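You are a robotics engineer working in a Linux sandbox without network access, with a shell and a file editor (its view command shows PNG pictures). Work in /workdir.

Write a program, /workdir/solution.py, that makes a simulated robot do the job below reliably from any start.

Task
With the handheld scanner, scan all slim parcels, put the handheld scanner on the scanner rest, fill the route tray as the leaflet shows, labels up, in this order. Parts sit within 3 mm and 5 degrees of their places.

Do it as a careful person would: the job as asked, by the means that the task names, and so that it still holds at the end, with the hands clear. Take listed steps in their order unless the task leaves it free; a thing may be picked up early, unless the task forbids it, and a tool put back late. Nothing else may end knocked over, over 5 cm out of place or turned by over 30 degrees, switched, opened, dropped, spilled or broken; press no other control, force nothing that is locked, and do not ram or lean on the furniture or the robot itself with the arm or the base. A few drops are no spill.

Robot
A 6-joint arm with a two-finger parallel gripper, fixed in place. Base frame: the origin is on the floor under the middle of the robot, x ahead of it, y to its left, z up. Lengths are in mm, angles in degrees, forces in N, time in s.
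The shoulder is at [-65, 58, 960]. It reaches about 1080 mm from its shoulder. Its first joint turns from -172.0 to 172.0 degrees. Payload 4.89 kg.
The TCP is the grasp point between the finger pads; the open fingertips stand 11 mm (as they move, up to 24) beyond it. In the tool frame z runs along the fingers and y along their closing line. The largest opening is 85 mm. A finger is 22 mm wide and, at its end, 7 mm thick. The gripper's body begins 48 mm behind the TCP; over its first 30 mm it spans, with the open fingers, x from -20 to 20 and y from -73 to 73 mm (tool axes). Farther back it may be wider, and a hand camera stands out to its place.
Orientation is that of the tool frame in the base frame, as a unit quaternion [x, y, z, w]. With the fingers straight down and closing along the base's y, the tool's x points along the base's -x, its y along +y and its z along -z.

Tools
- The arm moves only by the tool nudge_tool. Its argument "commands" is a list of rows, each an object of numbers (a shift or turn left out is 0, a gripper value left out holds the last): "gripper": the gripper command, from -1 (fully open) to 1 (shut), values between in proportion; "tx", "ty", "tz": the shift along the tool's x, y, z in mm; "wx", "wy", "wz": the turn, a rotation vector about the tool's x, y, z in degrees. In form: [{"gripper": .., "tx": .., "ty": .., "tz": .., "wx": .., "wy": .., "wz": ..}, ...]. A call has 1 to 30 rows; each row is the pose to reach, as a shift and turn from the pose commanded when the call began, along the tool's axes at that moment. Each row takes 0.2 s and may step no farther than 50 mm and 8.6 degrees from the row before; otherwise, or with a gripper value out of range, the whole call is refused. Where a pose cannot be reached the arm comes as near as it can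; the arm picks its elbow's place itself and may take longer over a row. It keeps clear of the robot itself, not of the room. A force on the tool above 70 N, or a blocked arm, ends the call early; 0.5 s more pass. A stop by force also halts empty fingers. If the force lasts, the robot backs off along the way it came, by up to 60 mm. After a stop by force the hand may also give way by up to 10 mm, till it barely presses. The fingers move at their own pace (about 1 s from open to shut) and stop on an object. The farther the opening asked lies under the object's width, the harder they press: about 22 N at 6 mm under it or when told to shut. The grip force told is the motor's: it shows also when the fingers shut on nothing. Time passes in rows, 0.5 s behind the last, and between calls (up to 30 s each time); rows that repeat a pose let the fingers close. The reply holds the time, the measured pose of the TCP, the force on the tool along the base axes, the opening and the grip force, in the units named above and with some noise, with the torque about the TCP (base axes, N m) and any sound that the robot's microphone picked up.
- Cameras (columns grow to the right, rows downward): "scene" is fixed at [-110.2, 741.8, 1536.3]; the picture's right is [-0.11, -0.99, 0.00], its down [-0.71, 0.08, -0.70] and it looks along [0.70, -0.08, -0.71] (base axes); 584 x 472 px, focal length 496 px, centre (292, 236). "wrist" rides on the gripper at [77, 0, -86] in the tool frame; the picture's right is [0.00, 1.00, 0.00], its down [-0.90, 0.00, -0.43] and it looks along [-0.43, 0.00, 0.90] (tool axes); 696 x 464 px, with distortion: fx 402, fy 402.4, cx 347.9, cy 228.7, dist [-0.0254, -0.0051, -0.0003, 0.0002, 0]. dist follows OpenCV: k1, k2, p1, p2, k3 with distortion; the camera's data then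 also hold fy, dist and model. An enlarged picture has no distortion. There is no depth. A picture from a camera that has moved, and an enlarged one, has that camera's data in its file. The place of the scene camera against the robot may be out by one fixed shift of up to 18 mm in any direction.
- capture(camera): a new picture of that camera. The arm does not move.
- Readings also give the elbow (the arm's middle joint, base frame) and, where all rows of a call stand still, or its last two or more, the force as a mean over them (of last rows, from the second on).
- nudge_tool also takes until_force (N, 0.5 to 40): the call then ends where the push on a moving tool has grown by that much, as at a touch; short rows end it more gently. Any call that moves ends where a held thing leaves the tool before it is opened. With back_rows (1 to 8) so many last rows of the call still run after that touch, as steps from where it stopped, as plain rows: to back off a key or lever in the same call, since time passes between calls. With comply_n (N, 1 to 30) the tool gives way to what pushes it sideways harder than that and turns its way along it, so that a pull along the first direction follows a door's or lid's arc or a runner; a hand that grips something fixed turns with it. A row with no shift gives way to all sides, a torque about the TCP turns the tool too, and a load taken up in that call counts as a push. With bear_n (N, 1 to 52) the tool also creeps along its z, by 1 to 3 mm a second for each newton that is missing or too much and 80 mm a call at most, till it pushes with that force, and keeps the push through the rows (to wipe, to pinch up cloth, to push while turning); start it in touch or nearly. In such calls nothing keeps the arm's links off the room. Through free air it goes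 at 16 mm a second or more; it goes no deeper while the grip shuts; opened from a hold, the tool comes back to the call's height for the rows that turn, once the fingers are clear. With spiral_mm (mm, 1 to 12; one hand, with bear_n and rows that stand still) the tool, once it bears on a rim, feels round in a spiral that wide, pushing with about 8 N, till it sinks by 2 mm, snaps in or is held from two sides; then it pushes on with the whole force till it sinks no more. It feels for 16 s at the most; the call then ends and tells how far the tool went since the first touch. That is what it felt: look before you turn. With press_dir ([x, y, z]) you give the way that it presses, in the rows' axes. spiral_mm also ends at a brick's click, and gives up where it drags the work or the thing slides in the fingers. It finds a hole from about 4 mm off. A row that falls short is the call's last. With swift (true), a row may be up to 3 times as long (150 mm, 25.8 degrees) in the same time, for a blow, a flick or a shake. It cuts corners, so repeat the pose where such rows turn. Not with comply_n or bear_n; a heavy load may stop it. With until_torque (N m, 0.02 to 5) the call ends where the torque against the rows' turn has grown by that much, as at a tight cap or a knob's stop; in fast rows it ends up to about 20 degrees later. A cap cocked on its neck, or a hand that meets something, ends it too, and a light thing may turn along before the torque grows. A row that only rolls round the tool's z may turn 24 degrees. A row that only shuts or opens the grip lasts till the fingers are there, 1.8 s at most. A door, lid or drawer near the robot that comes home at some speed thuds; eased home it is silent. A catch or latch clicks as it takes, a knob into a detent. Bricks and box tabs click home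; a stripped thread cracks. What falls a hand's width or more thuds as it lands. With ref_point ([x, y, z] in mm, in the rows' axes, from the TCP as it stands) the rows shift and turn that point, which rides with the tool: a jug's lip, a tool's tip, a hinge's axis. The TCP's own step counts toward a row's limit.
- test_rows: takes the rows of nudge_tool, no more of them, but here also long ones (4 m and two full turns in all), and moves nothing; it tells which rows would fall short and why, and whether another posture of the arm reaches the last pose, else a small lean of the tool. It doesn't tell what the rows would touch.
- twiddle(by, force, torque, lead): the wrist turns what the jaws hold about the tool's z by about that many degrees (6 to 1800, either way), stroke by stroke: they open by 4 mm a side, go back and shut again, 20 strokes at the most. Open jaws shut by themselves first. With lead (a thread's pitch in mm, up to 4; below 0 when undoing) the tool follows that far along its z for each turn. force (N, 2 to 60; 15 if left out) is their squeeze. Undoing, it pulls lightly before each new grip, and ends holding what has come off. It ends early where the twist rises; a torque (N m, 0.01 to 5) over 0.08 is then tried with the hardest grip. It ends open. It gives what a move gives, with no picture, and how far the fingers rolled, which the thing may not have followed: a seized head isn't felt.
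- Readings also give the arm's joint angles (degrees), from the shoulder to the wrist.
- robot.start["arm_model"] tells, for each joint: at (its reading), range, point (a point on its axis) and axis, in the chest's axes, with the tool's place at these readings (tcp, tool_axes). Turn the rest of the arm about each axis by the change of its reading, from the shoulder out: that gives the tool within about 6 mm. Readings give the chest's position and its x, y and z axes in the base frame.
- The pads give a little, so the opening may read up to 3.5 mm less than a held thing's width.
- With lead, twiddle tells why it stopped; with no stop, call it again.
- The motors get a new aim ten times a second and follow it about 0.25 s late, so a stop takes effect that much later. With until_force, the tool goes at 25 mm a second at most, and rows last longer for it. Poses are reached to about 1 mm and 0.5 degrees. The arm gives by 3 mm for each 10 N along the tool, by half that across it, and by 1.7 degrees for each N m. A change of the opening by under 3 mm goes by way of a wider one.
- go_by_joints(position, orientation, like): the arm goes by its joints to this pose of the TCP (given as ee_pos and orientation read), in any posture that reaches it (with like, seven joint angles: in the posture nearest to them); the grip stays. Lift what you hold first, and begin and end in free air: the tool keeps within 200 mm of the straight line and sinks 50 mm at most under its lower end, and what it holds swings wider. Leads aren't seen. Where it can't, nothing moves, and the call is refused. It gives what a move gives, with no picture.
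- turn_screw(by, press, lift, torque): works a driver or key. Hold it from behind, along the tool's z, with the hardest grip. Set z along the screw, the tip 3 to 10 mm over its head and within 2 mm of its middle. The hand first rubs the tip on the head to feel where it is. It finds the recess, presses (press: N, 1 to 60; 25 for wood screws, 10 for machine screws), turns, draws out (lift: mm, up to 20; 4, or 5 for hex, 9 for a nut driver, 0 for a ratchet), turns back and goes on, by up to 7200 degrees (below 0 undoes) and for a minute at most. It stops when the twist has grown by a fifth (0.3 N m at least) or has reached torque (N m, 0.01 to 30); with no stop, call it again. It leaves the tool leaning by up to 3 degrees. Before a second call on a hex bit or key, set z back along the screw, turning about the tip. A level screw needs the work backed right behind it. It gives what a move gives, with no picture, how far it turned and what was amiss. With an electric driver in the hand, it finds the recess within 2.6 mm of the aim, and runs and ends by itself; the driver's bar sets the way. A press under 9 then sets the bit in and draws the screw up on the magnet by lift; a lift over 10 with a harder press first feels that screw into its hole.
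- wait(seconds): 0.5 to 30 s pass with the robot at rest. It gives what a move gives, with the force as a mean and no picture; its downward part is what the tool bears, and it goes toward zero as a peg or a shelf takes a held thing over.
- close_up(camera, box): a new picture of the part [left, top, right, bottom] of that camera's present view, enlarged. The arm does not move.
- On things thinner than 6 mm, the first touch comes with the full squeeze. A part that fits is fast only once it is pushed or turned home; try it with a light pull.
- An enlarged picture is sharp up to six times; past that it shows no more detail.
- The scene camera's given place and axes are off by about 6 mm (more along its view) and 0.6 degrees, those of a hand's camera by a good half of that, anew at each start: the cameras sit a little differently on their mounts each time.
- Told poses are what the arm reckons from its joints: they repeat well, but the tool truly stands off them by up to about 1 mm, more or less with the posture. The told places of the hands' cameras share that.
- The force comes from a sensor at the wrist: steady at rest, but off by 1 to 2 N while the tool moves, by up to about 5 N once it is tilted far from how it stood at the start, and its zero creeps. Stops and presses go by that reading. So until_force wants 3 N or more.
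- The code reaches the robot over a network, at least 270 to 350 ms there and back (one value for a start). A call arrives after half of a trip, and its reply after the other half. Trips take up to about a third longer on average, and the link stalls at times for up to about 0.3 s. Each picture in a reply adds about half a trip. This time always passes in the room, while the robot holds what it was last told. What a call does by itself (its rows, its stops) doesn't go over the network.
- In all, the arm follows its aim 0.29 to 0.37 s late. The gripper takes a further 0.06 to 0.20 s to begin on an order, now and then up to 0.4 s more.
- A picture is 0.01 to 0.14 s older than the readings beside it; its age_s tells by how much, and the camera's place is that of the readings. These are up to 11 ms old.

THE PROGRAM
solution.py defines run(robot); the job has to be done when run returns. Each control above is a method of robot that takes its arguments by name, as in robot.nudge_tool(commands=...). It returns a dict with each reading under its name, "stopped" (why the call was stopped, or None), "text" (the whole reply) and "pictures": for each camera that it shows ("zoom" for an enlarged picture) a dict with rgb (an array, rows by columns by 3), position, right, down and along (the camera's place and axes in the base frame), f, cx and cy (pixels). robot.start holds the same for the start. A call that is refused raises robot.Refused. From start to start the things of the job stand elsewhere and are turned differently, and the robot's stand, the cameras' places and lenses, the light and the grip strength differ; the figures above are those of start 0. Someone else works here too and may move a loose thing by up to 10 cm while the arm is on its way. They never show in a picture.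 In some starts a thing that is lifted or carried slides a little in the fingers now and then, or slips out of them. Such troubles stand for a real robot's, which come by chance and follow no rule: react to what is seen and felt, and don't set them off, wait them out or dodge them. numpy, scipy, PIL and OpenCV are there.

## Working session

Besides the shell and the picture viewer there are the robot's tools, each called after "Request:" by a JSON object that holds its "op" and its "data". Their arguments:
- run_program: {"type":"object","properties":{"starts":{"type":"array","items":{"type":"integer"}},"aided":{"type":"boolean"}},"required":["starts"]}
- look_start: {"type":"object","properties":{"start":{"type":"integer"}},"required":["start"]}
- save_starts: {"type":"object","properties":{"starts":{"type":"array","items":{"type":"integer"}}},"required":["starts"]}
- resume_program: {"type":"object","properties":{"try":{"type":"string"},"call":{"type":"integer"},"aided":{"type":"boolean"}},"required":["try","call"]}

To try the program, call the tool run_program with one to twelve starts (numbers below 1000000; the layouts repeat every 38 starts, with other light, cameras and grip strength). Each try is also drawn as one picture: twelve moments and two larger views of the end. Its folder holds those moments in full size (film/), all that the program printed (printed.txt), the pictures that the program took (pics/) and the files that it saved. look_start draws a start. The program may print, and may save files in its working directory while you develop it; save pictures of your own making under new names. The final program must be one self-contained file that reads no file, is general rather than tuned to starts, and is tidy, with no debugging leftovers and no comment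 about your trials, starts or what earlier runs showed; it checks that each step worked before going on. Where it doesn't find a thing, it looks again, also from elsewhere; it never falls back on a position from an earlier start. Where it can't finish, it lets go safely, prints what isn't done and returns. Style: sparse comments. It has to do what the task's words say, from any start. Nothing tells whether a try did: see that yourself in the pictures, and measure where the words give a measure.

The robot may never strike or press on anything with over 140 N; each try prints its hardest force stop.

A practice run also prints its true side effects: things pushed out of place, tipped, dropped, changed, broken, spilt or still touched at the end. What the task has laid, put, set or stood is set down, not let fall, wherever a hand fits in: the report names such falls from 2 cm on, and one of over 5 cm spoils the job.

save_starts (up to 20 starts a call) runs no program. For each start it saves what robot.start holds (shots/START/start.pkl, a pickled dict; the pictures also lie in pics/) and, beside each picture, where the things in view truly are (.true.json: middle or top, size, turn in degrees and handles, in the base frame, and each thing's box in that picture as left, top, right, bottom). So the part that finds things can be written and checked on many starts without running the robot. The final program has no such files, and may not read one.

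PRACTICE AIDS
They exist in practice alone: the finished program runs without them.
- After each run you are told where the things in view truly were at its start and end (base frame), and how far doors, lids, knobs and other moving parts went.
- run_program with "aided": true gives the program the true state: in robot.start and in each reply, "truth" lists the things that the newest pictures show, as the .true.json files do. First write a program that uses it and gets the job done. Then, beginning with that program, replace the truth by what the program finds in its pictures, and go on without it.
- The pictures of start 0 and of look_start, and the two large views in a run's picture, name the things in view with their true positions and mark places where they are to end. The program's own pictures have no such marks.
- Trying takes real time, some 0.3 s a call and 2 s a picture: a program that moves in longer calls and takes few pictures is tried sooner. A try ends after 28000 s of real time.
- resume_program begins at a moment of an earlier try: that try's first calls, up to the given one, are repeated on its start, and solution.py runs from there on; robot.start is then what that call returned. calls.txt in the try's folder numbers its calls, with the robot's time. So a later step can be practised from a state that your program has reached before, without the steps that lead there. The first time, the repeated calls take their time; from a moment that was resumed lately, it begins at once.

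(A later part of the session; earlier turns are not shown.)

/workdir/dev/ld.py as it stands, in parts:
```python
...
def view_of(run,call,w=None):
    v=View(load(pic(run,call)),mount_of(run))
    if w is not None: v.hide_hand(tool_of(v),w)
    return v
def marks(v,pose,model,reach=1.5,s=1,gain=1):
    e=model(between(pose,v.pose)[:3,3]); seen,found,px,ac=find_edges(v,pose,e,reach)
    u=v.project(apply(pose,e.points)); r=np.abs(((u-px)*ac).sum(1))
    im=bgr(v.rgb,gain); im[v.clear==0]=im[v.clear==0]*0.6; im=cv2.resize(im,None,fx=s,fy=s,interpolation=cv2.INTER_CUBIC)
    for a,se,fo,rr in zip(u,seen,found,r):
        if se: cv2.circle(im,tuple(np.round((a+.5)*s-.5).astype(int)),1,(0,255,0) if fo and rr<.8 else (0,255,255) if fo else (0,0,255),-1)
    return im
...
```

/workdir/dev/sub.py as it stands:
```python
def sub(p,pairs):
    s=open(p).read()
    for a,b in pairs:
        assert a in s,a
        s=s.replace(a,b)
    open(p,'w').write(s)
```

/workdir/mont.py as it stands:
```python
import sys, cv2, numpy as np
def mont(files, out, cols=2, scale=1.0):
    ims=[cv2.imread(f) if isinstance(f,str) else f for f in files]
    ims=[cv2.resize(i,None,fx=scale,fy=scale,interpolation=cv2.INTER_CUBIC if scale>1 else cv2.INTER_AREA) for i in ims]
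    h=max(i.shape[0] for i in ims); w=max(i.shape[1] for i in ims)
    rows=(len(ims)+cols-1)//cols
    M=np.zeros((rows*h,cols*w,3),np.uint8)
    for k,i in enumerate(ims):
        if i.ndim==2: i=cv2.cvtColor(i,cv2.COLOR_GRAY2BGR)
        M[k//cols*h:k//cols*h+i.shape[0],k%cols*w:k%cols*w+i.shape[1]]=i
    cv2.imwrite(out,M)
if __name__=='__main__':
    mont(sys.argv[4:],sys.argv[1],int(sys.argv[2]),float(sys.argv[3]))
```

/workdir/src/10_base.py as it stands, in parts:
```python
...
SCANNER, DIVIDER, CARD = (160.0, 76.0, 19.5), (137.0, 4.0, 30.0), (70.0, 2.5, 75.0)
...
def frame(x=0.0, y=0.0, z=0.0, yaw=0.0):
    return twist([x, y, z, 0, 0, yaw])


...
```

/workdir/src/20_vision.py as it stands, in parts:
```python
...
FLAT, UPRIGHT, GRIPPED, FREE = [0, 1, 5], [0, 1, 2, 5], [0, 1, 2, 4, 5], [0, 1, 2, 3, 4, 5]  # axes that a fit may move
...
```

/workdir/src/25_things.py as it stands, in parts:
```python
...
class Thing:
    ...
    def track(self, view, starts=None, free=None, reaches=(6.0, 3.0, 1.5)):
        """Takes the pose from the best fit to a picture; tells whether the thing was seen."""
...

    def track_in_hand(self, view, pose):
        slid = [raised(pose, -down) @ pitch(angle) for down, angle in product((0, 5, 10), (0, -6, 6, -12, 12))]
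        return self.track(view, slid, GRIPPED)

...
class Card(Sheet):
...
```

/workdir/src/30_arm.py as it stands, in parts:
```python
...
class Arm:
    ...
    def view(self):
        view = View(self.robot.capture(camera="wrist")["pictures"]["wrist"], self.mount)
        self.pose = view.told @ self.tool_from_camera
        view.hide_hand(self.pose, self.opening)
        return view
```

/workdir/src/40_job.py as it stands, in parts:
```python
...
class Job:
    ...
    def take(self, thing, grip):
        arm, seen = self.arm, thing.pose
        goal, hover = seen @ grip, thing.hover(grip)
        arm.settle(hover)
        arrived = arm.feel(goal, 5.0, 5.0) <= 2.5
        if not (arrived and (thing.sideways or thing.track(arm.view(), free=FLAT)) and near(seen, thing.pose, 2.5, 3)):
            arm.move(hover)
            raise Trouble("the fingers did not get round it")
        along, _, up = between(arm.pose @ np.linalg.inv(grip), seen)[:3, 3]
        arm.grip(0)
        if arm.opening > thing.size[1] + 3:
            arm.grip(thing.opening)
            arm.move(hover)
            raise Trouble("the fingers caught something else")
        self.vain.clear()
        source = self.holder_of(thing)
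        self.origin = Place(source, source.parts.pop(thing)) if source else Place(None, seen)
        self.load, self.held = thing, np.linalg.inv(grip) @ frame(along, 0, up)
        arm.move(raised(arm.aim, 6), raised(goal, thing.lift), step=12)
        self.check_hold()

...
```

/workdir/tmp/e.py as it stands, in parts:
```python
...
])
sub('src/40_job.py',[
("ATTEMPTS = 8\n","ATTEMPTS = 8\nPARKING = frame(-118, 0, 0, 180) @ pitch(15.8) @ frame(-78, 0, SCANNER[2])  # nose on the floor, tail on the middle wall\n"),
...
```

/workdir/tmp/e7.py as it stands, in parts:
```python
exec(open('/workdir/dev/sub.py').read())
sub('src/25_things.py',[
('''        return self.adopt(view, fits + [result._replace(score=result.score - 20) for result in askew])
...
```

```bash
cd /workdir; grep -n "" runs/047_start81/log.txt | sed -n '/choose: route card/,$p' | cut -c1-200 | head -60; echo; for d in runs/0[234]*; do if [ -f $d/log.txt ]; then n=$(grep -c "shut w" $d/log.txt); s=$(grep '^!!' $d/log.txt | grep -E "left the tool|slipped" | sed -E 's/!! ([a-z]+)( card)?.*/\1/' | tr '\n' ' '); [ -n "$s" ] && echo "$(basename $d) $n: $s"; fi; done; ls runs | wc -l
```

```text
117:  [152 t=345] choose: route card grip [  8.34   0.   -11.32] z [-0.34  0.   -0.94] x -0.9 place [  0. 121.  80.   0.   0.   0.]
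118:    [155] track stand ok d=[-1.11 -0.14  0.    0.   -0.    0.37] share=1.00 n=175 at [876.4   36.53 758.   -51.13]
119:    [155] track route card ok d=[-0.03 -0.01 -0.08  0.   -0.    0.02] share=1.00 n=27 at [901.   133.46 833.62 -51.1 ]
120:    [159] feel step 5.0 left [-0.04 -0.37 -0.5 ] F=[-0.1 -0.8  0.4] w=13.2
121:    [160] track route card FAIL d=[ 0.    0.04  0.    0.   -0.   -0.14] share=0.00 n=19 at [901.04 133.49 833.62 -51.24]
122:!! route card: the fingers did not get round it
123:    [163] track stand ok d=[-0.22  0.08  0.    0.   -0.   -2.58] share=1.00 n=297 at [876.32  36.74 758.   -51.21]
124:    [167] two route card True share=0.86 n=94 score=79 mid [902.5  134.14 798.  ] yaw -51 up [0.   0.08 1.  ] flat False
125:  [167 t=377] choose: route card grip [ -8.34   0.   -11.32] z [ 0.34 -0.   -0.94] x 0.9 place [  0. 121.  80.   0.   0.   0.]
126:    [171] track stand ok d=[ 1.15 -0.62  0.    0.   -0.    0.02] share=0.72 n=76 at [876.56  35.46 758.   -51.19]
127:    [171] track route card ok d=[-0.03  1.33 -1.19 -0.    0.    0.01] share=0.95 n=26 at [901.23 131.92 834.3  -51.21]
128:    [173] feel step 5.0 left [ 0.21 -0.19  0.32] F=[0.9 0.6 0.6] w=13.2
129:    [174] track route card FAIL d=[-0.12  0.22  0.    0.    0.   -0.2 ] share=0.00 n=17 at [901.33 132.15 834.32 -51.41]
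130:!! route card: the fingers did not get round it
131:    [178] track stand ok d=[-1.    0.47  0.    0.   -0.   -2.59] share=1.00 n=297 at [876.25  36.52 758.   -51.22]
132:    [182] two route card True share=0.90 n=98 score=87 mid [902.95 134.5  797.44] yaw -51 up [-0.01  0.09  1.  ] flat False
133:  [182 t=412] choose: route card grip [-13.99   0.   -11.71] z [ 0.57 -0.   -0.82] x 0.8 place [  0. 121.  80.   0.   0.   0.]
134:    [186] track stand ok d=[ 1.17 -0.65  0.    0.   -0.    0.04] share=0.75 n=84 at [876.48  35.2  758.   -51.18]
135:    [186] track route card ok d=[-0.26  0.83 -1.55  0.   -0.   -0.28] share=0.90 n=25 at [901.28 131.75 833.32 -51.21]
136:    [188] feel step 5.0 left [-0.36 -0.16  0.55] F=[0.9 2.2 0.3] w=13.2
137:    [189] track route card ok d=[ 0.21  0.42 -0.    0.    0.   -0.54] share=0.90 n=22 at [901.75 131.85 833.36 -51.75]
138:    [190] shut w=2.4 f=24.5
139:    [192] track route card FAIL d=[-0.  0.  0.  0.  0.  0.] share=0.00 n=0 at [900.42 130.72 877.86 -51.11]
140:  DROP route card row 18/21
141:!! route card: DROPPED
142:    [195] shut w=0.0 f=23.8
143:    [201] two route card True share=1.00 n=184 score=184 mid [718.   409.81 787.1 ] yaw -46 up [ 0.    1.   -0.01] flat False
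144:!! route card: no grip is within reach
145:    [205] two route card True share=1.00 n=184 score=184 mid [717.19 409.68 788.18] yaw -42 up [ 0.    1.   -0.02] flat False
146:!! route card: no grip is within reach
147:!! Stopped: the route card could not be put in its place. Not done: insert the route card; put the parcels in the tray; check that the scanner is still on its rest.

024_start1 14: route 
026_start1 16: scanner 
026_start12 20: scanner divider 
027_start11 16: divider route 
027_start13 27: parcel parcel 
029_start1 21: scanner 
029_start5 26: scanner route parcel 
029_start6 8: scanner 
029_start7 14: divider 
032_start14 13: scanner divider 
032_start18 22: scanner 
032_start7 16: scanner divider 
033_start48 7: route 
033_start51 7: divider 
037_start57 20: divider parcel 
039_start45 8: scanner 
039_start48 13: scanner scanner 
039_start52 4: scanner 
041_start45 23: scanner scanner scanner 
041_start46 17: scanner scanner 
042_start48 23: scanner 
042_start49 25: divider divider parcel 
042_start51 21: scanner 
042_start52 21: scanner 
042_start53 23: scanner parcel 
043_start76 17: scanner scanner divider 
043_start92 26: scanner 
043_start93 23: divider parcel 
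046_start76 4: divider 
047_start84 14: divider divider route 
047_start85 10: divider 
130
```

```bash
cd /workdir && python3 - <<'E'
import sys; sys.path.insert(0,'dev')
from ld import *
c=Card('c',CARD); ims=[]
for call,p in ((160,(901.04,133.49,833.62,-51.24)),(174,(901.33,132.15,834.32,-51.41)),(189,(901.75,131.85,833.36,-51.75))):
    v=view_of('047_start81',call,13.2); im=marks(v,frame(*p),c.edges,1.5,2)
    ims.append(im[:760,400:1000])
cv2.imwrite('tmp/v.png',np.hstack(ims))
E
for r in 024_start1 027_start11 029_start5 033_start48 047_start84; do echo == $r; grep -n -B4 -A9 -m1 -E '^!! route card.*(left the tool|slipped)' runs/$r/log.txt | cut -c1-170; done
```

```text
== 024_start1
211-    [307] track route card ok d=[ 0.09  0.04  0.    0.   -0.    0.09] share=1.00 n=27 at [782.82 302.5  832.98 -49.98]
212-    [308] shut w=2.3 f=26.5
213-    [310] track route card FAIL d=[-0.  0.  0. -0. -0. -0.] share=0.00 n=0 at [782.6  302.42 878.18 -50.44]
214-      [311 t=627] STOP stopped in row 19: the held thing left the tool; the F=[-0.1 -0.1 -0.2] at [641.4 507.  922.5] w=0.0
215:!! route card: the arm stopped short (stopped in row 19: the held thing left the tool; the commanded pose is now the measured one)
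216-    [312] shut w=0.0 f=25.4
217-    [315] track route tray ok d=[ 0.12  0.31  0.    0.   -0.    0.18] share=0.94 n=636 at [591.   473.84 756.   -48.66]
218-  [315 t=635] choose: route card grip [8.35 0.   4.7 ] z [-0.34  0.   -0.94] x -0.9 place [  0. 121.  80.   0.   0.   0.]
219-    [319] track route tray ok d=[ 0.08 -0.36  0.    0.   -0.    0.02] share=0.89 n=413 at [590.79 473.54 756.   -48.64]
220-    [319] track route card FAIL d=[ 0.  0. -0.  0.  0. -0.] share=0.00 n=0 at [635.09 511.45 833.   -48.7 ]
221-    [321] track route tray ok d=[-0.06  0.42  0.    0.   -0.   -0.01] share=0.92 n=620 at [591.06 473.86 756.   -48.65]
222-  [321 t=650] choose: route card grip [8.35 0.   4.7 ] z [-0.34  0.   -0.94] x -0.9 place [  0. 121.  80.   0.   0.   0.]
223-    [324] track route tray ok d=[ 0.15 -0.24  0.    0.   -0.    0.02] share=0.91 n=404 at [590.98 473.59 756.   -48.63]
224-    [324] track route card FAIL d=[-0.  0.  0. -0. -0.  0.] share=0.00 n=0 at [635.27 511.51 833.   -48.68]
== 027_start11
245-    [330] track route card ok d=[ 0.1  -0.11  0.    0.   -0.    0.13] share=1.00 n=27 at [845.49 234.82 832.87 -53.78]
246-    [331] shut w=2.5 f=28.4
247-    [333] track route card ok d=[-0.   -0.41  0.    0.    0.   -0.  ] share=1.00 n=15 at [844.33 234.57 877.56 -53.53]
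248-      [334 t=645] STOP stopped in row 13: the held thing left the tool; the F=[-1.7  0.7  1.9] at [672.2 385.1 922.5] w=0.0
249:!! route card: the arm stopped short (stopped in row 13: the held thing left the tool; the commanded pose is now the measured one)
250-    [335] shut w=0.0 f=26.8
251-    [338] track route card FAIL d=[-3.4 -5.1 -0.   0.  -0.   0.9] share=0.50 n=17 at [662.18 388.27 916.46 -49.01]
252-    [340] track route card FAIL d=[-4.83  8.   -0.    0.   -0.    0.76] share=0.62 n=16 at [671.27 397.8  916.4  -49.15]
253-    [342] track route card FAIL d=[-0.01  0.78  0.    0.    0.    2.2 ] share=0.00 n=16 at [636.75 399.42 829.    37.17]
254-    [344] track route card FAIL d=[ 0.    0.98  0.    0.   -0.   -1.44] share=0.00 n=13 at [ 640.97  357.48  829.   -136.15]
255-    [346] track route card FAIL d=[-0.   -0.53  0.    0.    0.    1.36] share=0.00 n=13 at [618.74 384.49 829.    36.59]
256-    [348] track route card FAIL d=[-0. -0.  0.  0. -0.  0.] share=0.00 n=0 at [668.27 388.95 916.44 -49.91]
257-    [350] track route card FAIL d=[-0. -0.  0.  0. -0.  0.] share=0.00 n=0 at [668.27 388.95 916.44 -49.91]
258-    [352] track route card FAIL d=[ 0.02  8.91 -0.    0.   -0.    0.81] share=0.00 n=14 at [675.1  394.67 916.4  -49.1 ]
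== 029_start5
269-    [360] feel step 5.0 left [-0.61  0.11 -0.32] F=[0.3 0.6 0.7] w=14.0
270-    [361] track route card ok d=[-0.34  0.15  0.    0.   -0.    0.24] share=0.88 n=43 at [903.2  132.2  833.12 -51.38]
271-    [362] shut w=2.4 f=27.1
272-      [363 t=750] STOP stopped in row 6: the held thing left the tool; the  F=[-0.4  0.6  0.9] at [898.6 137.8 882.8] w=0.0
273:!! route card: the arm stopped short (stopped in row 6: the held thing left the tool; the commanded pose is now the measured one)
274-    [364] shut w=0.0 f=26.1
275-    [368] track route card ok d=[ 0.36  1.77  0.    0.   -0.    0.15] share=1.00 n=27 at [904.58 133.3  829.   -51.63]
276-  [368 t=760] choose: route card grip [-8.35  0.    4.7 ] z [ 0.34 -0.   -0.94] x 0.9 place [  0. 121.  80.   0.   0.   0.]
277-    [372] track stand ok d=[-0.02 -0.05  0.    0.   -0.    0.01] share=0.73 n=142 at [878.02  34.81 758.   -51.46]
278-    [372] track route card ok d=[ 0.11 -1.35  4.58  0.   -0.    0.33] share=1.00 n=48 at [903.52 132.37 833.58 -51.29]
279-    [376] feel step 5.0 left [0.2  0.31 0.12] F=[-0.4  0.1  0.6] w=13.6
280-    [377] track route card ok d=[ 0.19  0.05  0.    0.   -0.   -0.14] share=0.98 n=47 at [903.67 132.25 833.58 -51.43]
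281-    [378] shut w=2.4 f=27.6
282-    [380] track route card ok d=[ 0.    0.25  0.   -0.    0.   -0.  ] share=1.00 n=13 at [903.3  132.42 878.58 -51.49]
== 033_start48
70-    [115] feel step 5.0 left [ 0.05 -0.14  0.  ] F=[0.8 0.1 0.7] w=14.0
71-    [116] track route card ok d=[ 0.31  0.16  0.    0.   -0.    0.15] share=1.00 n=24 at [866.17 361.03 832.92 -47.7 ]
72-    [117] shut w=2.9 f=31.7
73-      [118 t=252] STOP stopped in row 6: the held thing left the tool; the  F=[0.1 0.1 0.5] at [860.5 367.3 866.4] w=0.0
74:!! route card: the arm stopped short (stopped in row 6: the held thing left the tool; the commanded pose is now the measured one)
75-    [119] shut w=0.0 f=29.4
76-    [122] track route card ok d=[-0.63  2.14  0.    0.   -0.   -0.65] share=1.00 n=27 at [870.51 363.87 829.   -47.43]
77-  [122 t=261] choose: route card grip [ -8.34   0.   -11.32] z [ 0.34 -0.   -0.94] x 0.9 place [  0.   115.36  79.7    6.     0.     0.  ]
78-    [125] feel step 5.0 left [-0.26  0.39  0.32] F=[0.2 0.  0.2] w=13.7
79-    [126] track stand ok d=[-0.1   0.35  0.    0.   -0.   -0.08] share=0.68 n=76 at [847.27 263.27 758.   -47.8 ]
80-    [126] track route card ok d=[-1.01 -3.23  0.63  0.   -0.    0.09] share=0.50 n=23 at [867.77 362.71 829.63 -47.42]
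81-    [130] feel step 5.0 left [-0.12  0.54  0.09] F=[ 0.2 -0.1  0.5] w=13.7
82-    [131] track route card ok d=[ 2.33  0.07  0.    0.   -0.   -0.  ] share=0.50 n=24 at [869.39 361.05 829.63 -47.42]
83-    [132] shut w=2.5 f=31.2
== 047_start84
126-    [177] track route card ok d=[ 0.03 -0.11 -0.74  0.   -0.   -0.04] share=1.00 n=27 at [841.53 305.24 832.96 -53.61]
127-    [181] feel step 5.0 left [ 0.33 -0.22 -0.14] F=[-0.3 -1.8  0.4] w=13.2
128-    [182] track route card ok d=[-0.2  -0.05  0.    0.   -0.    0.04] share=1.00 n=27 at [841.37 305.37 832.96 -53.57]
129-    [183] shut w=2.4 f=33.5
130:!! route card: it has slipped
131-      [186 t=394] STOP stopped in row 1: the held thing left the tool; the  F=[-0.3 -1.   0.4] at [846.7 298.5 866.1] w=0.0
132-    [186] shut w=0.0 f=28.6
133-    [191] two route card True share=0.87 n=161 score=138 mid [838.24 308.81 797.22] yaw -53 up [-0.01  0.11  0.99] flat False
134-  [191 t=405] choose: route card grip [  8.34   0.   -11.32] z [-0.34  0.   -0.94] x -0.9 place [  0. 121.  80.   0.   0.   0.]
135-    [194] track stand ok d=[ 0.12  0.78  0.    0.   -0.   -0.06] share=0.45 n=86 at [813.56 209.92 758.   -53.64]
136-    [194] track route card ok d=[-0.65  0.1  -1.14  0.   -0.   -0.35] share=1.00 n=27 at [835.83 307.08 833.38 -53.82]
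137-    [198] feel step 5.0 left [0.13 0.42 0.07] F=[-1.  -1.5  0.3] w=13.6
138-    [199] track route card ok d=[-0.01 -0.01  0.   -0.   -0.   -0.05] share=1.00 n=27 at [835.81 307.08 833.38 -53.87]
139-    [200] shut w=2.8 f=33.9
```

View /workdir/tmp/v.png

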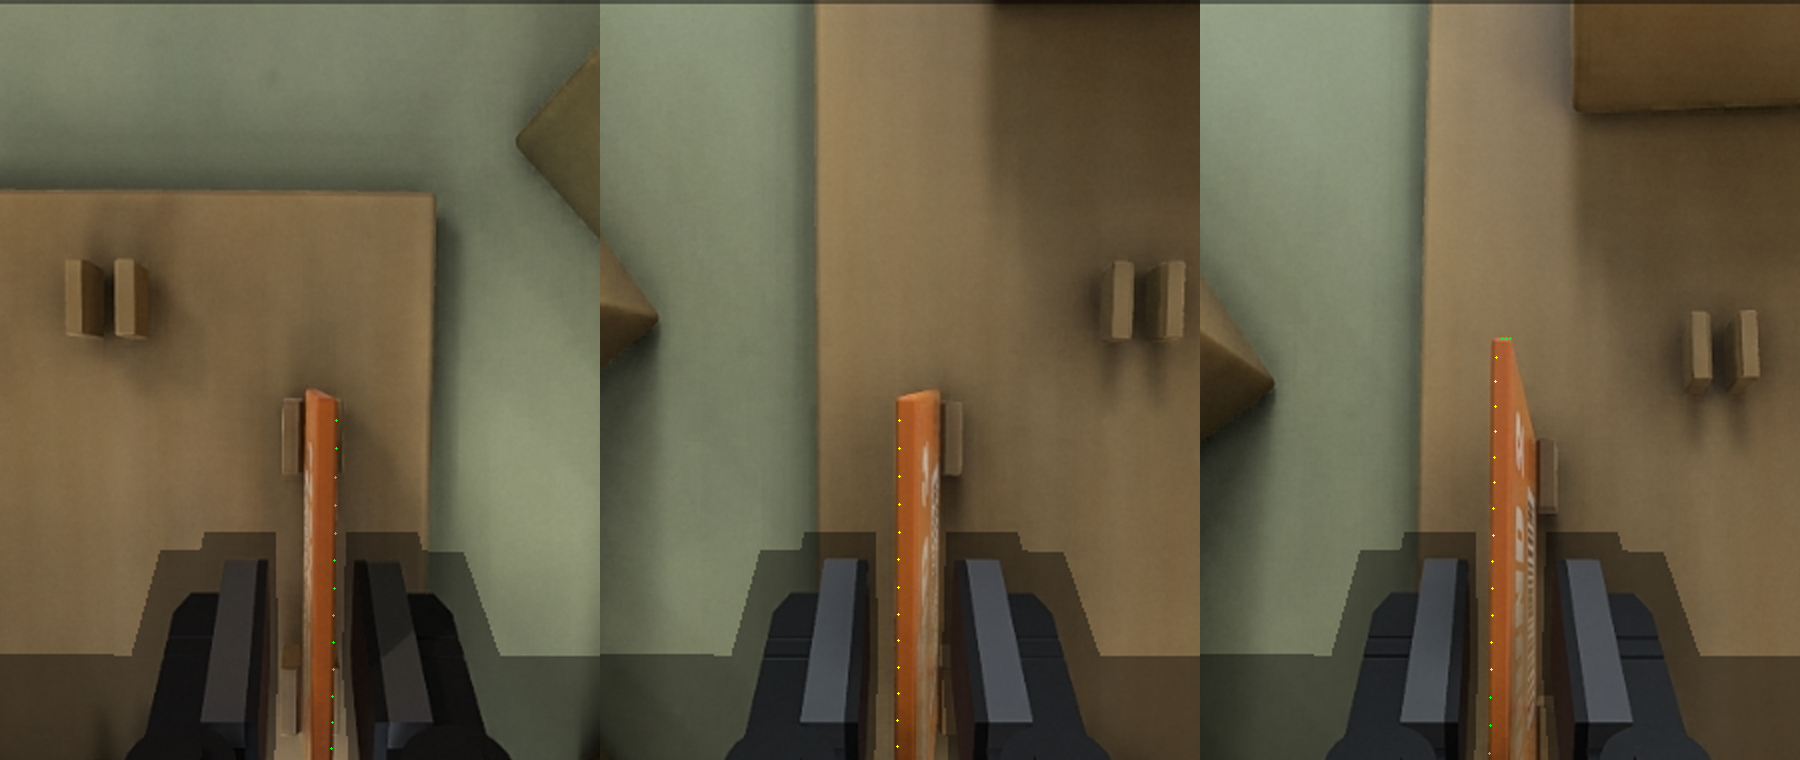

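```bash
cd /workdir && python3 - <<'E'
import sys; sys.path.insert(0,'dev')
from sub import sub
sub('src/25_things.py',[
('''    def track_in_hand(self, view, pose):
        slid =''','''    def track_between_fingers(self, view):
        return self.sideways or self.track(view, free=FLAT)

    def track_in_hand(self, view, pose):
        slid ='''),
('''    def track_in_hand(self, view, pose):
        """Seen edge-on''','''    def track_between_fingers(self, view):
        """From so near, its ends may be out of sight."""
        return self.sideways or self.track(view, free=[1, 5])

    def track_in_hand(self, view, pose):
        """Seen edge-on'''),
])
sub('src/40_job.py',[("(thing.sideways or thing.track(arm.view(), free=FLAT)) and near","thing.track_between_fingers(arm.view()) and near")])
E
(echo "CHANCE={Parcel:.6}"; cat dev/x_drop2.py; echo "Job.insert_card = lambda self: None") > tmp/x.py && ./build.sh dev tmp/x.py
```

```text
1491 solution.py
```

Request:
{"op": "run_program", "data": {"starts": [89,90,114,115,116,117], "aided": true}}

```text
start 89: the program ran to its end; ended at 573 s after 266 calls; force stops 0; side effects: none; picture: runs/048_start89/film.png
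truly, at the start (base frame, mm): handheld scanner middle [816.0, 129.0, 820.0], turned -49.0 degrees; scanner rest top [816.0, 129.0, 810.0], turned -49.0 degrees; slim parcel middle [350.0, 602.0, 783.0], turned -46.0 degrees; slim parcel middle [379.0, 830.0, 780.0], turned -51.0 degrees; slim parcel middle [415.0, 659.0, 785.0], turned 129.0 degrees; slim parcel middle [250.0, 716.0, 781.0], turned -52.0 degrees; slim parcel middle [479.0, 715.0, 782.0], turned -47.0 degrees; slim parcel middle [314.0, 773.0, 784.0], turned 134.0 degrees; white divider middle [670.0, 200.0, 774.0], turned -49.0 degrees; white divider middle [700.0, 227.0, 774.0], turned -49.0 degrees; white divider middle [730.0, 253.0, 774.0], turned -49.0 degrees; white divider middle [760.0, 280.0, 774.0], turned -49.0 degrees; orange route card middle [790.0, 306.0, 796.0], turned -49.0 degrees; blue route tray middle [594.0, 477.0, 768.0], turned -49.0 degrees; grey inbound tray middle [365.0, 716.0, 756.0], turned -49.0 degrees
truly, at the end (base frame, mm): handheld scanner middle [816.0, 129.0, 820.0], turned -49.0 degrees; slim parcel middle [600.0, 577.0, 785.0], turned -49.0 degrees; slim parcel middle [543.0, 527.0, 782.0], turned -49.0 degrees; slim parcel middle [486.0, 477.0, 787.0], turned -49.0 degrees; slim parcel middle [695.0, 470.0, 783.0], turned -48.0 degrees; slim parcel middle [638.0, 420.0, 784.0], turned -49.0 degrees; slim parcel middle [581.0, 369.0, 786.0], turned -48.0 degrees; white divider middle [571.0, 553.0, 771.0], turned -48.0 degrees; white divider middle [514.0, 502.0, 771.0], turned -49.0 degrees; white divider middle [666.0, 445.0, 771.0], turned -48.0 degrees; white divider middle [610.0, 395.0, 771.0], turned -49.0 degrees; orange route card middle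 [790.0, 306.0, 796.0], turned -49.0 degrees; blue route tray middle [594.0, 477.0, 768.0], turned -49.0 degrees
truly, parts that move: front scan key slides from 0 (shut) to 1 (open) mm: -0 at the start, -0 to -0 on the way, -0 at the end; left scan key slides from 0 (shut) to 1 (open) mm: -0 at the start, -0 to -0 on the way, -0 at the end
[147] parcel K-22: DROPPED

start 90: the program ran to its end; ended at 728 s after 283 calls; force stops 0; side effects: none; picture: runs/048_start90/film.png
truly, at the start (base frame, mm): handheld scanner middle [962.0, 34.0, 820.0], turned -49.0 degrees; scanner rest top [962.0, 35.0, 810.0], turned -49.0 degrees; slim parcel middle [456.0, 566.0, 783.0], turned -46.0 degrees; slim parcel middle [485.0, 794.0, 780.0], turned -51.0 degrees; slim parcel middle [521.0, 623.0, 785.0], turned 129.0 degrees; slim parcel middle [356.0, 681.0, 781.0], turned -52.0 degrees; slim parcel middle [586.0, 680.0, 782.0], turned -47.0 degrees; slim parcel middle [421.0, 737.0, 784.0], turned 134.0 degrees; white divider middle [816.0, 106.0, 774.0], turned -49.0 degrees; white divider middle [846.0, 133.0, 774.0], turned -49.0 degrees; white divider middle [876.0, 159.0, 774.0], turned -49.0 degrees; white divider middle [906.0, 185.0, 774.0], turned -49.0 degrees; orange route card middle [936.0, 211.0, 796.0], turned -49.0 degrees; blue route tray middle [700.0, 441.0, 768.0], turned -49.0 degrees; grey inbound tray middle [471.0, 680.0, 756.0], turned -49.0 degrees
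truly, at the end (base frame, mm): handheld scanner middle [962.0, 34.0, 820.0], turned -49.0 degrees; scanner rest top [962.0, 35.0, 810.0], turned -49.0 degrees; slim parcel middle [485.0, 794.0, 780.0], turned -51.0 degrees; slim parcel middle [421.0, 737.0, 784.0], turned 134.0 degrees; white divider middle [677.0, 518.0, 771.0], turned -49.0 degrees; white divider middle [772.0, 410.0, 771.0], turned -48.0 degrees; white divider middle [716.0, 359.0, 771.0], turned -49.0 degrees; orange route card middle [937.0, 212.0, 796.0], turned -49.0 degrees; front scan key middle [917.0, -4.0, 829.0], slid to -0.0 (shut 0.0, open 1.0); left scan key middle [946.0, 70.0, 820.0], slid to -0.0 (shut 0.0, open 1.0); wooden parts stand middle [916.0, 114.0, 780.0], turned -49.0 degrees; big parcel middle [1129.0, 297.0, 988.0], turned -21.0 degrees; square parcel middle [1110.0, 298.0, 839.0], turned -15.0 degrees
truly, parts that move: front scan key slides from 0 (shut) to 1 (open) mm: -0 at the start, -0 to -0 on the way, -0 at the end; left scan key slides from 0 (shut) to 1 (open) mm: -0 at the start, -0 to -0 on the way, -0 at the end; right scan key slides from 0 (shut) to 1 (open) mm: -0 at the start, -0 to -0 on the way, -0 at the end
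[32] divider 1: the arm stopped short (stopped in row 8: the held thing left the tool; the commanded pose is now the measured one)
[153] parcel K-37: DROPPED
[186] parcel K-37: the parcel K-37 was not found
[218] parcel K-37: the parcel K-37 was not found
[250] parcel K-37: the parcel K-37 was not found
[282] parcel K-37: the parcel K-37 was not found
[282] Stopped: the parcel K-37 could not be put in its place. Not done: put the parcels in the tray; check that the scanner is still on its rest.

start 114: the program ran to its end; ended at 591 s after 212 calls; force stops 0; side effects: none; picture: runs/048_start114/film.png
truly, at the start (base frame, mm): handheld scanner middle [883.0, 237.0, 820.0], turned -42.0 degrees; scanner rest top [883.0, 237.0, 810.0], turned -42.0 degrees; slim parcel middle [386.0, 708.0, 783.0], turned -46.0 degrees; slim parcel middle [415.0, 936.0, 780.0], turned -51.0 degrees; slim parcel middle [450.0, 765.0, 785.0], turned 129.0 degrees; slim parcel middle [285.0, 822.0, 781.0], turned -52.0 degrees; slim parcel middle [515.0, 821.0, 782.0], turned -47.0 degrees; slim parcel middle [350.0, 879.0, 784.0], turned 134.0 degrees; white divider middle [729.0, 291.0, 774.0], turned -42.0 degrees; white divider middle [756.0, 320.0, 774.0], turned -42.0 degrees; white divider middle [783.0, 350.0, 774.0], turned -42.0 degrees; white divider middle [810.0, 380.0, 774.0], turned -42.0 degrees; orange route card middle [836.0, 410.0, 796.0], turned -42.0 degrees
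truly, at the end (base frame, mm): handheld scanner middle [883.0, 237.0, 820.0], turned -42.0 degrees; scanner rest top [883.0, 237.0, 810.0], turned -42.0 degrees; slim parcel middle [385.0, 707.0, 783.0], turned -46.0 degrees; slim parcel middle [415.0, 936.0, 780.0], turned -51.0 degrees; slim parcel middle [480.0, 736.0, 800.0], turned 114.0 degrees; slim parcel middle [285.0, 822.0, 781.0], turned -52.0 degrees; slim parcel middle [516.0, 822.0, 782.0], turned -47.0 degrees; slim parcel middle [350.0, 879.0, 784.0], turned 134.0 degrees; white divider middle [607.0, 658.0, 771.0], turned -49.0 degrees; white divider middle [550.0, 609.0, 771.0], turned -49.0 degrees; white divider middle [644.0, 500.0, 771.0], turned -49.0 degrees; orange route card middle [836.0, 409.0, 796.0], turned -42.0 degrees; left scan key middle [863.0, 270.0, 820.0], slid to -0.0 (shut 0.0, open 1.0); front scan key middle [844.0, 193.0, 829.0], slid to -0.0 (shut 0.0, open 1.0); right scan key middle [919.0, 221.0, 820.0], slid to -0.0 (shut 0.0, open 1.0); scanner power key middle [942.0, 246.0, 820.0], slid to -0.0 (shut 0.0, open 1.0)
truly, parts that move: front scan key slides from 0 (shut) to 1 (open) mm: -0 at the start, -0 to -0 on the way, -0 at the end; left scan key slides from 0 (shut) to 1 (open) mm: -0 at the start, -0 to -0 on the way, -0 at the end; right scan key slides from 0 (shut) to 1 (open) mm: -0 at the start, -0 to -0 on the way, -0 at the end; scanner power key slides from 0 (shut) to 1 (open) mm: -0 at the start, -0 to -0 on the way, -0 at the end
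[129] parcel K-37: DROPPED
[162] parcel K-37: it is not where it was seen
[178] parcel K-37: it is not where it was seen
[194] parcel K-37: it is not where it was seen
[211] parcel K-37: it is not where it was seen
[211] Stopped: the parcel K-37 could not be put in its place. Not done: put the parcels in the tray; check that the scanner is still on its rest.

start 115: the program ran to its end; ended at 776 s after 348 calls; force stops 0; side effects: none; picture: runs/048_start115/film.png
truly, at the start (base frame, mm): handheld scanner middle [805.0, 125.0, 820.0], turned -50.0 degrees; scanner rest top [805.0, 125.0, 810.0], turned -50.0 degrees; slim parcel middle [350.0, 602.0, 783.0], turned -46.0 degrees; slim parcel middle [379.0, 829.0, 780.0], turned -51.0 degrees; slim parcel middle [415.0, 658.0, 785.0], turned 129.0 degrees; slim parcel middle [250.0, 716.0, 781.0], turned -52.0 degrees; slim parcel middle [480.0, 715.0, 782.0], turned -47.0 degrees; slim parcel middle [315.0, 773.0, 784.0], turned 134.0 degrees; white divider middle [660.0, 199.0, 774.0], turned -50.0 degrees; white divider middle [691.0, 225.0, 774.0], turned -50.0 degrees; white divider middle [721.0, 251.0, 774.0], turned -50.0 degrees; white divider middle [752.0, 276.0, 774.0], turned -50.0 degrees; orange route card middle [783.0, 302.0, 796.0], turned -50.0 degrees; grey inbound tray middle [365.0, 716.0, 756.0], turned -49.0 degrees
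truly, at the end (base frame, mm): handheld scanner middle [805.0, 125.0, 820.0], turned -50.0 degrees; scanner rest top [805.0, 125.0, 810.0], turned -50.0 degrees; slim parcel middle [600.0, 577.0, 785.0], turned -49.0 degrees; slim parcel middle [543.0, 527.0, 782.0], turned -48.0 degrees; slim parcel middle [487.0, 476.0, 787.0], turned -49.0 degrees; slim parcel middle [695.0, 469.0, 783.0], turned -49.0 degrees; slim parcel middle [639.0, 419.0, 784.0], turned -48.0 degrees; slim parcel middle [581.0, 369.0, 786.0], turned -49.0 degrees; white divider middle [571.0, 552.0, 771.0], turned -49.0 degrees; white divider middle [514.0, 503.0, 771.0], turned -48.0 degrees; white divider middle [667.0, 445.0, 771.0], turned -49.0 degrees; white divider middle [610.0, 394.0, 771.0], turned -49.0 degrees; orange route card middle [783.0, 302.0, 796.0], turned -50.0 degrees; blue route tray middle [594.0, 477.0, 768.0], turned -49.0 degrees
truly, parts that move: front scan key slides from 0 (shut) to 1 (open) mm: -0 at the start, -0 to -0 on the way, -0 at the end; right scan key slides from 0 (shut) to 1 (open) mm: -0 at the start, -0 to -0 on the way, -0 at the end; left scan key slides from 0 (shut) to 1 (open) mm: -0 at the start, -0 to -0 on the way, -0 at the end
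[126] parcel K-37: DROPPED
[156] parcel K-22: it is not where it was seen
[169] parcel K-22: DROPPED
[230] parcel M-41: DROPPED
[269] parcel M-18: DROPPED
[309] parcel M-05: DROPPED

start 116: the program ran to its end; ended at 720 s after 323 calls; force stops 0; side effects: none; picture: runs/048_start116/film.png
truly, at the start (base frame, mm): handheld scanner middle [889.0, 64.0, 820.0], turned -47.0 degrees; scanner rest top [889.0, 65.0, 810.0], turned -47.0 degrees; slim parcel middle [386.0, 567.0, 783.0], turned -46.0 degrees; slim parcel middle [414.0, 794.0, 780.0], turned -51.0 degrees; slim parcel middle [450.0, 623.0, 785.0], turned 129.0 degrees; slim parcel middle [285.0, 681.0, 781.0], turned -52.0 degrees; slim parcel middle [515.0, 680.0, 782.0], turned -47.0 degrees; slim parcel middle [350.0, 737.0, 784.0], turned 134.0 degrees; white divider middle [740.0, 130.0, 774.0], turned -47.0 degrees; white divider middle [769.0, 158.0, 774.0], turned -47.0 degrees; white divider middle [798.0, 185.0, 774.0], turned -47.0 degrees; white divider middle [827.0, 213.0, 774.0], turned -47.0 degrees; orange route card middle [856.0, 240.0, 796.0], turned -47.0 degrees; front scan key middle [846.0, 24.0, 829.0], slid to -0.0 (shut 0.0, open 1.0); left scan key middle [872.0, 100.0, 820.0], slid to -0.0 (shut 0.0, open 1.0)
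truly, at the end (base frame, mm): handheld scanner middle [889.0, 64.0, 820.0], turned -47.0 degrees; scanner rest top [889.0, 65.0, 810.0], turned -47.0 degrees; slim parcel middle [636.0, 542.0, 785.0], turned -48.0 degrees; slim parcel middle [579.0, 492.0, 782.0], turned -49.0 degrees; slim parcel middle [523.0, 443.0, 787.0], turned -49.0 degrees; slim parcel middle [731.0, 435.0, 783.0], turned -49.0 degrees; slim parcel middle [674.0, 384.0, 784.0], turned -48.0 degrees; slim parcel middle [617.0, 334.0, 786.0], turned -49.0 degrees; white divider middle [607.0, 518.0, 771.0], turned -49.0 degrees; white divider middle [549.0, 467.0, 771.0], turned -49.0 degrees; white divider middle [703.0, 409.0, 771.0], turned -49.0 degrees; white divider middle [645.0, 358.0, 771.0], turned -48.0 degrees; orange route card middle [856.0, 240.0, 796.0], turned -47.0 degrees; blue route tray middle [630.0, 441.0, 768.0], turned -49.0 degrees
truly, parts that move: front scan key slides from 0 (shut) to 1 (open) mm: -0 at the start, -0 to -0 on the way, -0 at the end; left scan key slides from 0 (shut) to 1 (open) mm: -0 at the start, -0 to -0 on the way, -0 at the end
[128] parcel K-37: DROPPED
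[177] parcel K-22: DROPPED
[216] parcel K-14: DROPPED

start 117: the program ran to its end; ended at 122 s after 36 calls; force stops 0; side effects: none; picture: runs/048_start117/film.png
truly, at the start (base frame, mm): handheld scanner middle [862.0, 167.0, 820.0], turned -47.0 degrees; scanner rest top [862.0, 168.0, 810.0], turned -47.0 degrees; slim parcel middle [386.0, 637.0, 783.0], turned -46.0 degrees; slim parcel middle [415.0, 865.0, 780.0], turned -51.0 degrees; slim parcel middle [450.0, 694.0, 785.0], turned 129.0 degrees; slim parcel middle [285.0, 751.0, 781.0], turned -52.0 degrees; slim parcel middle [515.0, 751.0, 782.0], turned -47.0 degrees; slim parcel middle [350.0, 808.0, 784.0], turned 134.0 degrees; white divider middle [714.0, 235.0, 774.0], turned -47.0 degrees; white divider middle [744.0, 262.0, 774.0], turned -47.0 degrees; white divider middle [773.0, 289.0, 774.0], turned -47.0 degrees; white divider middle [803.0, 316.0, 774.0], turned -47.0 degrees; orange route card middle [832.0, 344.0, 796.0], turned -47.0 degrees; front scan key middle [819.0, 127.0, 829.0], slid to -0.0 (shut 0.0, open 1.0); left scan key middle [846.0, 203.0, 820.0], slid to -0.0 (shut 0.0, open 1.0); blue route tray middle [630.0, 512.0, 768.0], turned -49.0 degrees
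truly, at the end (base frame, mm): handheld scanner middle [862.0, 167.0, 820.0], turned -47.0 degrees; scanner rest top [862.0, 168.0, 810.0], turned -47.0 degrees; slim parcel middle [386.0, 637.0, 783.0], turned -46.0 degrees; slim parcel middle [415.0, 865.0, 780.0], turned -51.0 degrees; slim parcel middle [450.0, 694.0, 785.0], turned 129.0 degrees; slim parcel middle [285.0, 751.0, 781.0], turned -52.0 degrees; slim parcel middle [515.0, 751.0, 782.0], turned -47.0 degrees; slim parcel middle [350.0, 808.0, 784.0], turned 134.0 degrees; white divider middle [714.0, 235.0, 774.0], turned -47.0 degrees; white divider middle [744.0, 262.0, 774.0], turned -47.0 degrees; white divider middle [773.0, 289.0, 774.0], turned -47.0 degrees; white divider middle [803.0, 316.0, 774.0], turned -47.0 degrees; orange route card middle [832.0, 344.0, 796.0], turned -47.0 degrees; route leaflet middle [699.0, 850.0, 883.0], turned -50.0 degrees; blue route tray middle [630.0, 512.0, 768.0], turned -49.0 degrees; grey inbound tray middle [400.0, 751.0, 756.0], turned -49.0 degrees
truly, parts that move: front scan key slides from 0 (shut) to 1 (open) mm: -0 at the start, -0 to -0 on the way, -0 at the end; left scan key slides from 0 (shut) to 1 (open) mm: -0 at the start, -0 to -0 on the way, -0 at the end; right scan key slides from 0 (shut) to 1 (open) mm: -0 at the start, -0 to -0 on the way, -0 at the end
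[35] Stopped: the arm stopped short (out of reach). Not done: find the things; scan the parcels; put the scanner on its rest; insert the dividers; insert the route card; put the parcels in the tray; check that the scanner is still on its rest.
```

```bash
cd /workdir; cut -c1-200 runs/048_start117/log.txt | tail -40; tail -8 runs/048_start117/calls.txt; echo; sed -n '/DROP parcel/,$p' runs/048_start114/log.txt | cut -c1-190 | head -40
```

```text
    [3] track route tray ok d=[-3.09 -3.08 -4.83  2.99 -0.19 -1.23] share=0.42 n=278 at [621.87 507.68 751.17 -49.23]
  [12 t=32] calibrate_camera: [-3.47  0.71 -6.36 -0.19  0.21 -0.39] tray [625.72 508.69 756.   131.3 ]
    [16] track parcel K-37 FAIL d=[-17.82  -4.93  56.54 -25.31  23.96   6.76] share=0.00 n=57 at [ 742.93  251.28  909.02 -150.39]
    [18] track parcel K-37 FAIL d=[-8.03  9.19 27.91  0.35 18.67 -0.7 ] share=0.00 n=63 at [ 707.86  305.95  901.66 -138.64]
    [20] track parcel K-37 FAIL d=[-0.34 -2.48  5.98 -2.43 12.26  0.26] share=0.49 n=73 at [ 870.16  214.61  896.72 -137.39]
    [22] track parcel K-37 FAIL d=[ -7.62  15.38 -11.82  19.47   5.54   5.79] share=0.13 n=55 at [687.59 209.57 775.55  46.52]
    [24] track parcel K-37 FAIL d=[ 1.32  3.82  9.42 -6.06  1.84 -0.83] share=0.52 n=76 at [877.21 195.35 902.01  41.9 ]
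    [26] track parcel K-37 FAIL d=[ 2.65  1.13 -4.01 -0.43 11.61 18.94] share=0.27 n=60 at [ 914.72  296.79  874.49 -141.62]
    [28] track parcel K-37 FAIL d=[ -0.08  -3.14  -0.46  -3.19 -17.8   -0.06] share=0.36 n=64 at [ 913.08  296.82  867.51 -141.9 ]
    [30] track parcel K-37 FAIL d=[ 24.08  18.58 -35.47   0.     0.    11.12] share=0.00 n=99 at [386.38 637.68 812.53 134.42]
    [32] track parcel K-37 FAIL d=[ 1.14  0.95 -1.66 -0.16 -0.53 -0.33] share=0.68 n=101 at [384.8  637.96 810.77 134.13]
      [35 t=121] out of reach, approached as far as the arm can: row 18 (row 18: joint 6 at its end (1 is at the shoulder); short by 0.0 mm and 3.0 degrees)
!! Stopped: the arm stopped short (out of reach). Not done: find the things; scan the parcels; put the scanner on its rest; insert the dividers; insert the route card; put the parcels in the tray; che
29 96.6 s nudge_tool
30 97.0 s capture
31 101.2 s nudge_tool
32 101.5 s capture
33 110.8 s nudge_tool
34 116.0 s nudge_tool
35 120.6 s nudge_tool
36 122.0 s nudge_tool

  DROP parcel K-37 row 6/31
!! parcel K-37: DROPPED
    [130] shut w=0.0 f=24.5
    [133] track parcel K-37 FAIL d=[ 2.8   0.05  2.37  0.   -0.    2.98] share=1.00 n=128 at [350.45 875.81 818.37 -45.85]
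    [135] track parcel K-37 FAIL d=[-1.18 -2.24 -1.18  0.    0.   -6.19] share=1.00 n=124 at [513.94 817.82 814.82 -47.02]
    [137] track parcel K-37 FAIL d=[ 0.08 -0.35 -1.88  0.   -0.    1.82] share=1.00 n=128 at [514.99 819.34 814.12 -47.  ]
    [139] track parcel K-37 FAIL d=[ 1.01  1.09 -1.89  0.   -0.    1.76] share=1.00 n=128 at [513.11 819.12 814.11 -47.07]
    [141] track parcel K-37 FAIL d=[ 2.2  -2.71  2.13  0.   -0.    2.96] share=1.00 n=128 at [349.99 876.81 818.13 -45.87]
    [143] track parcel K-37 FAIL d=[-27.6   11.68 -31.68   0.    -0.    10.48] share=0.00 n=104 at [386.48 705.02 816.32 -46.35]
    [145] track parcel K-37 FAIL d=[-24.41  14.6  -33.71   0.     0.    -6.13] share=0.00 n=128 at [516.14 818.35 814.29 -46.95]
    [147] track parcel K-37 FAIL d=[-1.21 -1.79  3.18  0.   -0.    3.  ] share=1.00 n=128 at [347.5  876.51 819.18 -45.83]
    [149] track parcel K-37 FAIL d=[-0.73 -0.05  2.93  0.   -0.    2.97] share=1.00 n=128 at [348.37 876.63 818.93 -45.86]
    [152] track parcel K-37 FAIL d=[ 2.91  7.84 -9.28 -9.54 -5.56 -2.71] share=0.32 n=55 at [735.55 347.85 857.6  -45.74]
    [154] track parcel K-37 FAIL d=[-26.25  15.46  14.81 -20.76  15.27 -15.  ] share=0.00 n=55 at [845.43 366.33 845.73  37.31]
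    [156] track parcel K-37 FAIL d=[-14.98  30.27 -30.58  -5.15   5.14  14.93] share=0.00 n=77 at [872.68 459.61 817.57 -35.27]
    [158] track parcel K-37 ok d=[ 4.64 -6.9  19.84  0.   -0.    4.81] share=0.48 n=62 at [ 863.1   250.13  891.84 -132.01]
    [158] track parcel K-22 FAIL d=[-0.  0.  0.  0. -0. -0.] share=0.00 n=0 at [414.86 935.15 806.01 -50.87]
    [158] track parcel K-22 FAIL d=[ 7.56 -6.93 14.41  3.16 -3.64 -1.49] share=0.49 n=68 at [ 889.2   340.7   819.72 -132.43]
    [158] track parcel K-14 FAIL d=[-0.  0.  0.  0. -0. -0.] share=0.00 n=0 at [385.11 707.66 814.77 -45.89]
    [158] track parcel K-14 FAIL d=[-48.3   -0.02  30.83 -14.64  16.26   6.3 ] share=0.00 n=66 at [853.4  339.41 872.24  44.91]
    [158] track parcel M-41 FAIL d=[ 0. -0.  0.  0.  0. -0.] share=0.00 n=0 at [349.49 876.42 819.02 134.18]
    [158] track parcel M-41 FAIL d=[  0.16  -0.07   0.23   0.11 -11.39   0.28] share=0.50 n=66 at [ 862.95  250.02  891.99 -131.79]
    [158] track parcel M-18 FAIL d=[ 0.  0.  0.  0. -0.  0.] share=0.00 n=0 at [513.   819.72 813.58 -46.8 ]
    [158] track parcel M-18 FAIL d=[ -0.23   0.09   0.14 -15.    -0.76   0.35] share=0.50 n=69 at [862.9  250.   892.02  48.28]
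    [158] track parcel M-05 FAIL d=[-0.  0.  0.  0. -0.  0.] share=0.00 n=0 at [285.71 821.21 811.43 -51.82]
    [158] track parcel M-05 FAIL d=[-38.23   1.01  23.56 -14.69  15.7    5.15] share=0.00 n=63 at [856.93 342.4  861.82  44.53]
  [158 t=382] choose: parcel K-37 grip [-0.    0.   -3.45] z [ 0.  0. -1.] x -1.0 place [-72. -76.  62.   0.   0.   0.]
    [162] track stand ok d=[-0.1   0.64  0.    0.    0.   -0.01] share=0.52 n=153 at [827.91 309.69 758.   -41.99]
    [162] track parcel K-37 FAIL d=[  6.19   0.75 -10.09  -1.68   1.55  -6.51] share=0.20 n=48 at [ 861.42  242.28  865.74 -135.62]
!! parcel K-37: it is not where it was seen
    [165] track stand ok d=[-0.28 -0.54  0.    0.    0.   -3.17] share=0.58 n=282 at [827.35 309.45 758.   -41.99]
    [167] track parcel K-37 FAIL d=[ 22.28 -60.21  54.41   6.51 -10.12  -5.16] share=0.00 n=76 at [972.48 337.85 875.54 -45.29]
    [169] track parcel K-37 FAIL d=[-6.71  2.62 -6.17 -1.68  7.04  1.92] share=0.40 n=66 at [1000.85  361.62  826.01  -37.86]
    [171] track parcel K-37 FAIL d=[  2.76  19.83 -12.21  17.4  -17.14 -19.75] share=0.42 n=65 at [1021.46  435.28  822.22  -33.43]
    [173] track parcel K-37 FAIL d=[  99.15  -26.29 -152.24    0.      0.    -12.94] share=0.00 n=56 at [902.27 -72.66 695.76 -45.77]
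    [175] track parcel K-37 ok d=[ 4.7  -6.69 19.96  0.   -0.    4.82] share=0.48 n=62 at [ 863.2   249.94  891.96 -132.  ]
    [175] track parcel K-22 FAIL d=[-0.  0.  0.  0. -0. -0.] share=0.00 n=0 at [414.86 935.15 806.01 -50.87]
    [175] track parcel K-22 FAIL d=[ 5.78 -2.1  26.76  0.    0.   -1.18] share=0.42 n=92 at [731.03 291.14 832.76 -42.  ]
    [175] track parcel K-14 FAIL d=[-0.  0.  0.  0. -0. -0.] share=0.00 n=0 at [385.11 707.66 814.77 -45.89]
    [175] track parcel K-14 FAIL d=[-15.56   4.48 -15.26   3.43 -11.65  -7.8 ] share=0.30 n=64 at [ 904.18  345.62  782.85 -135.62]
```

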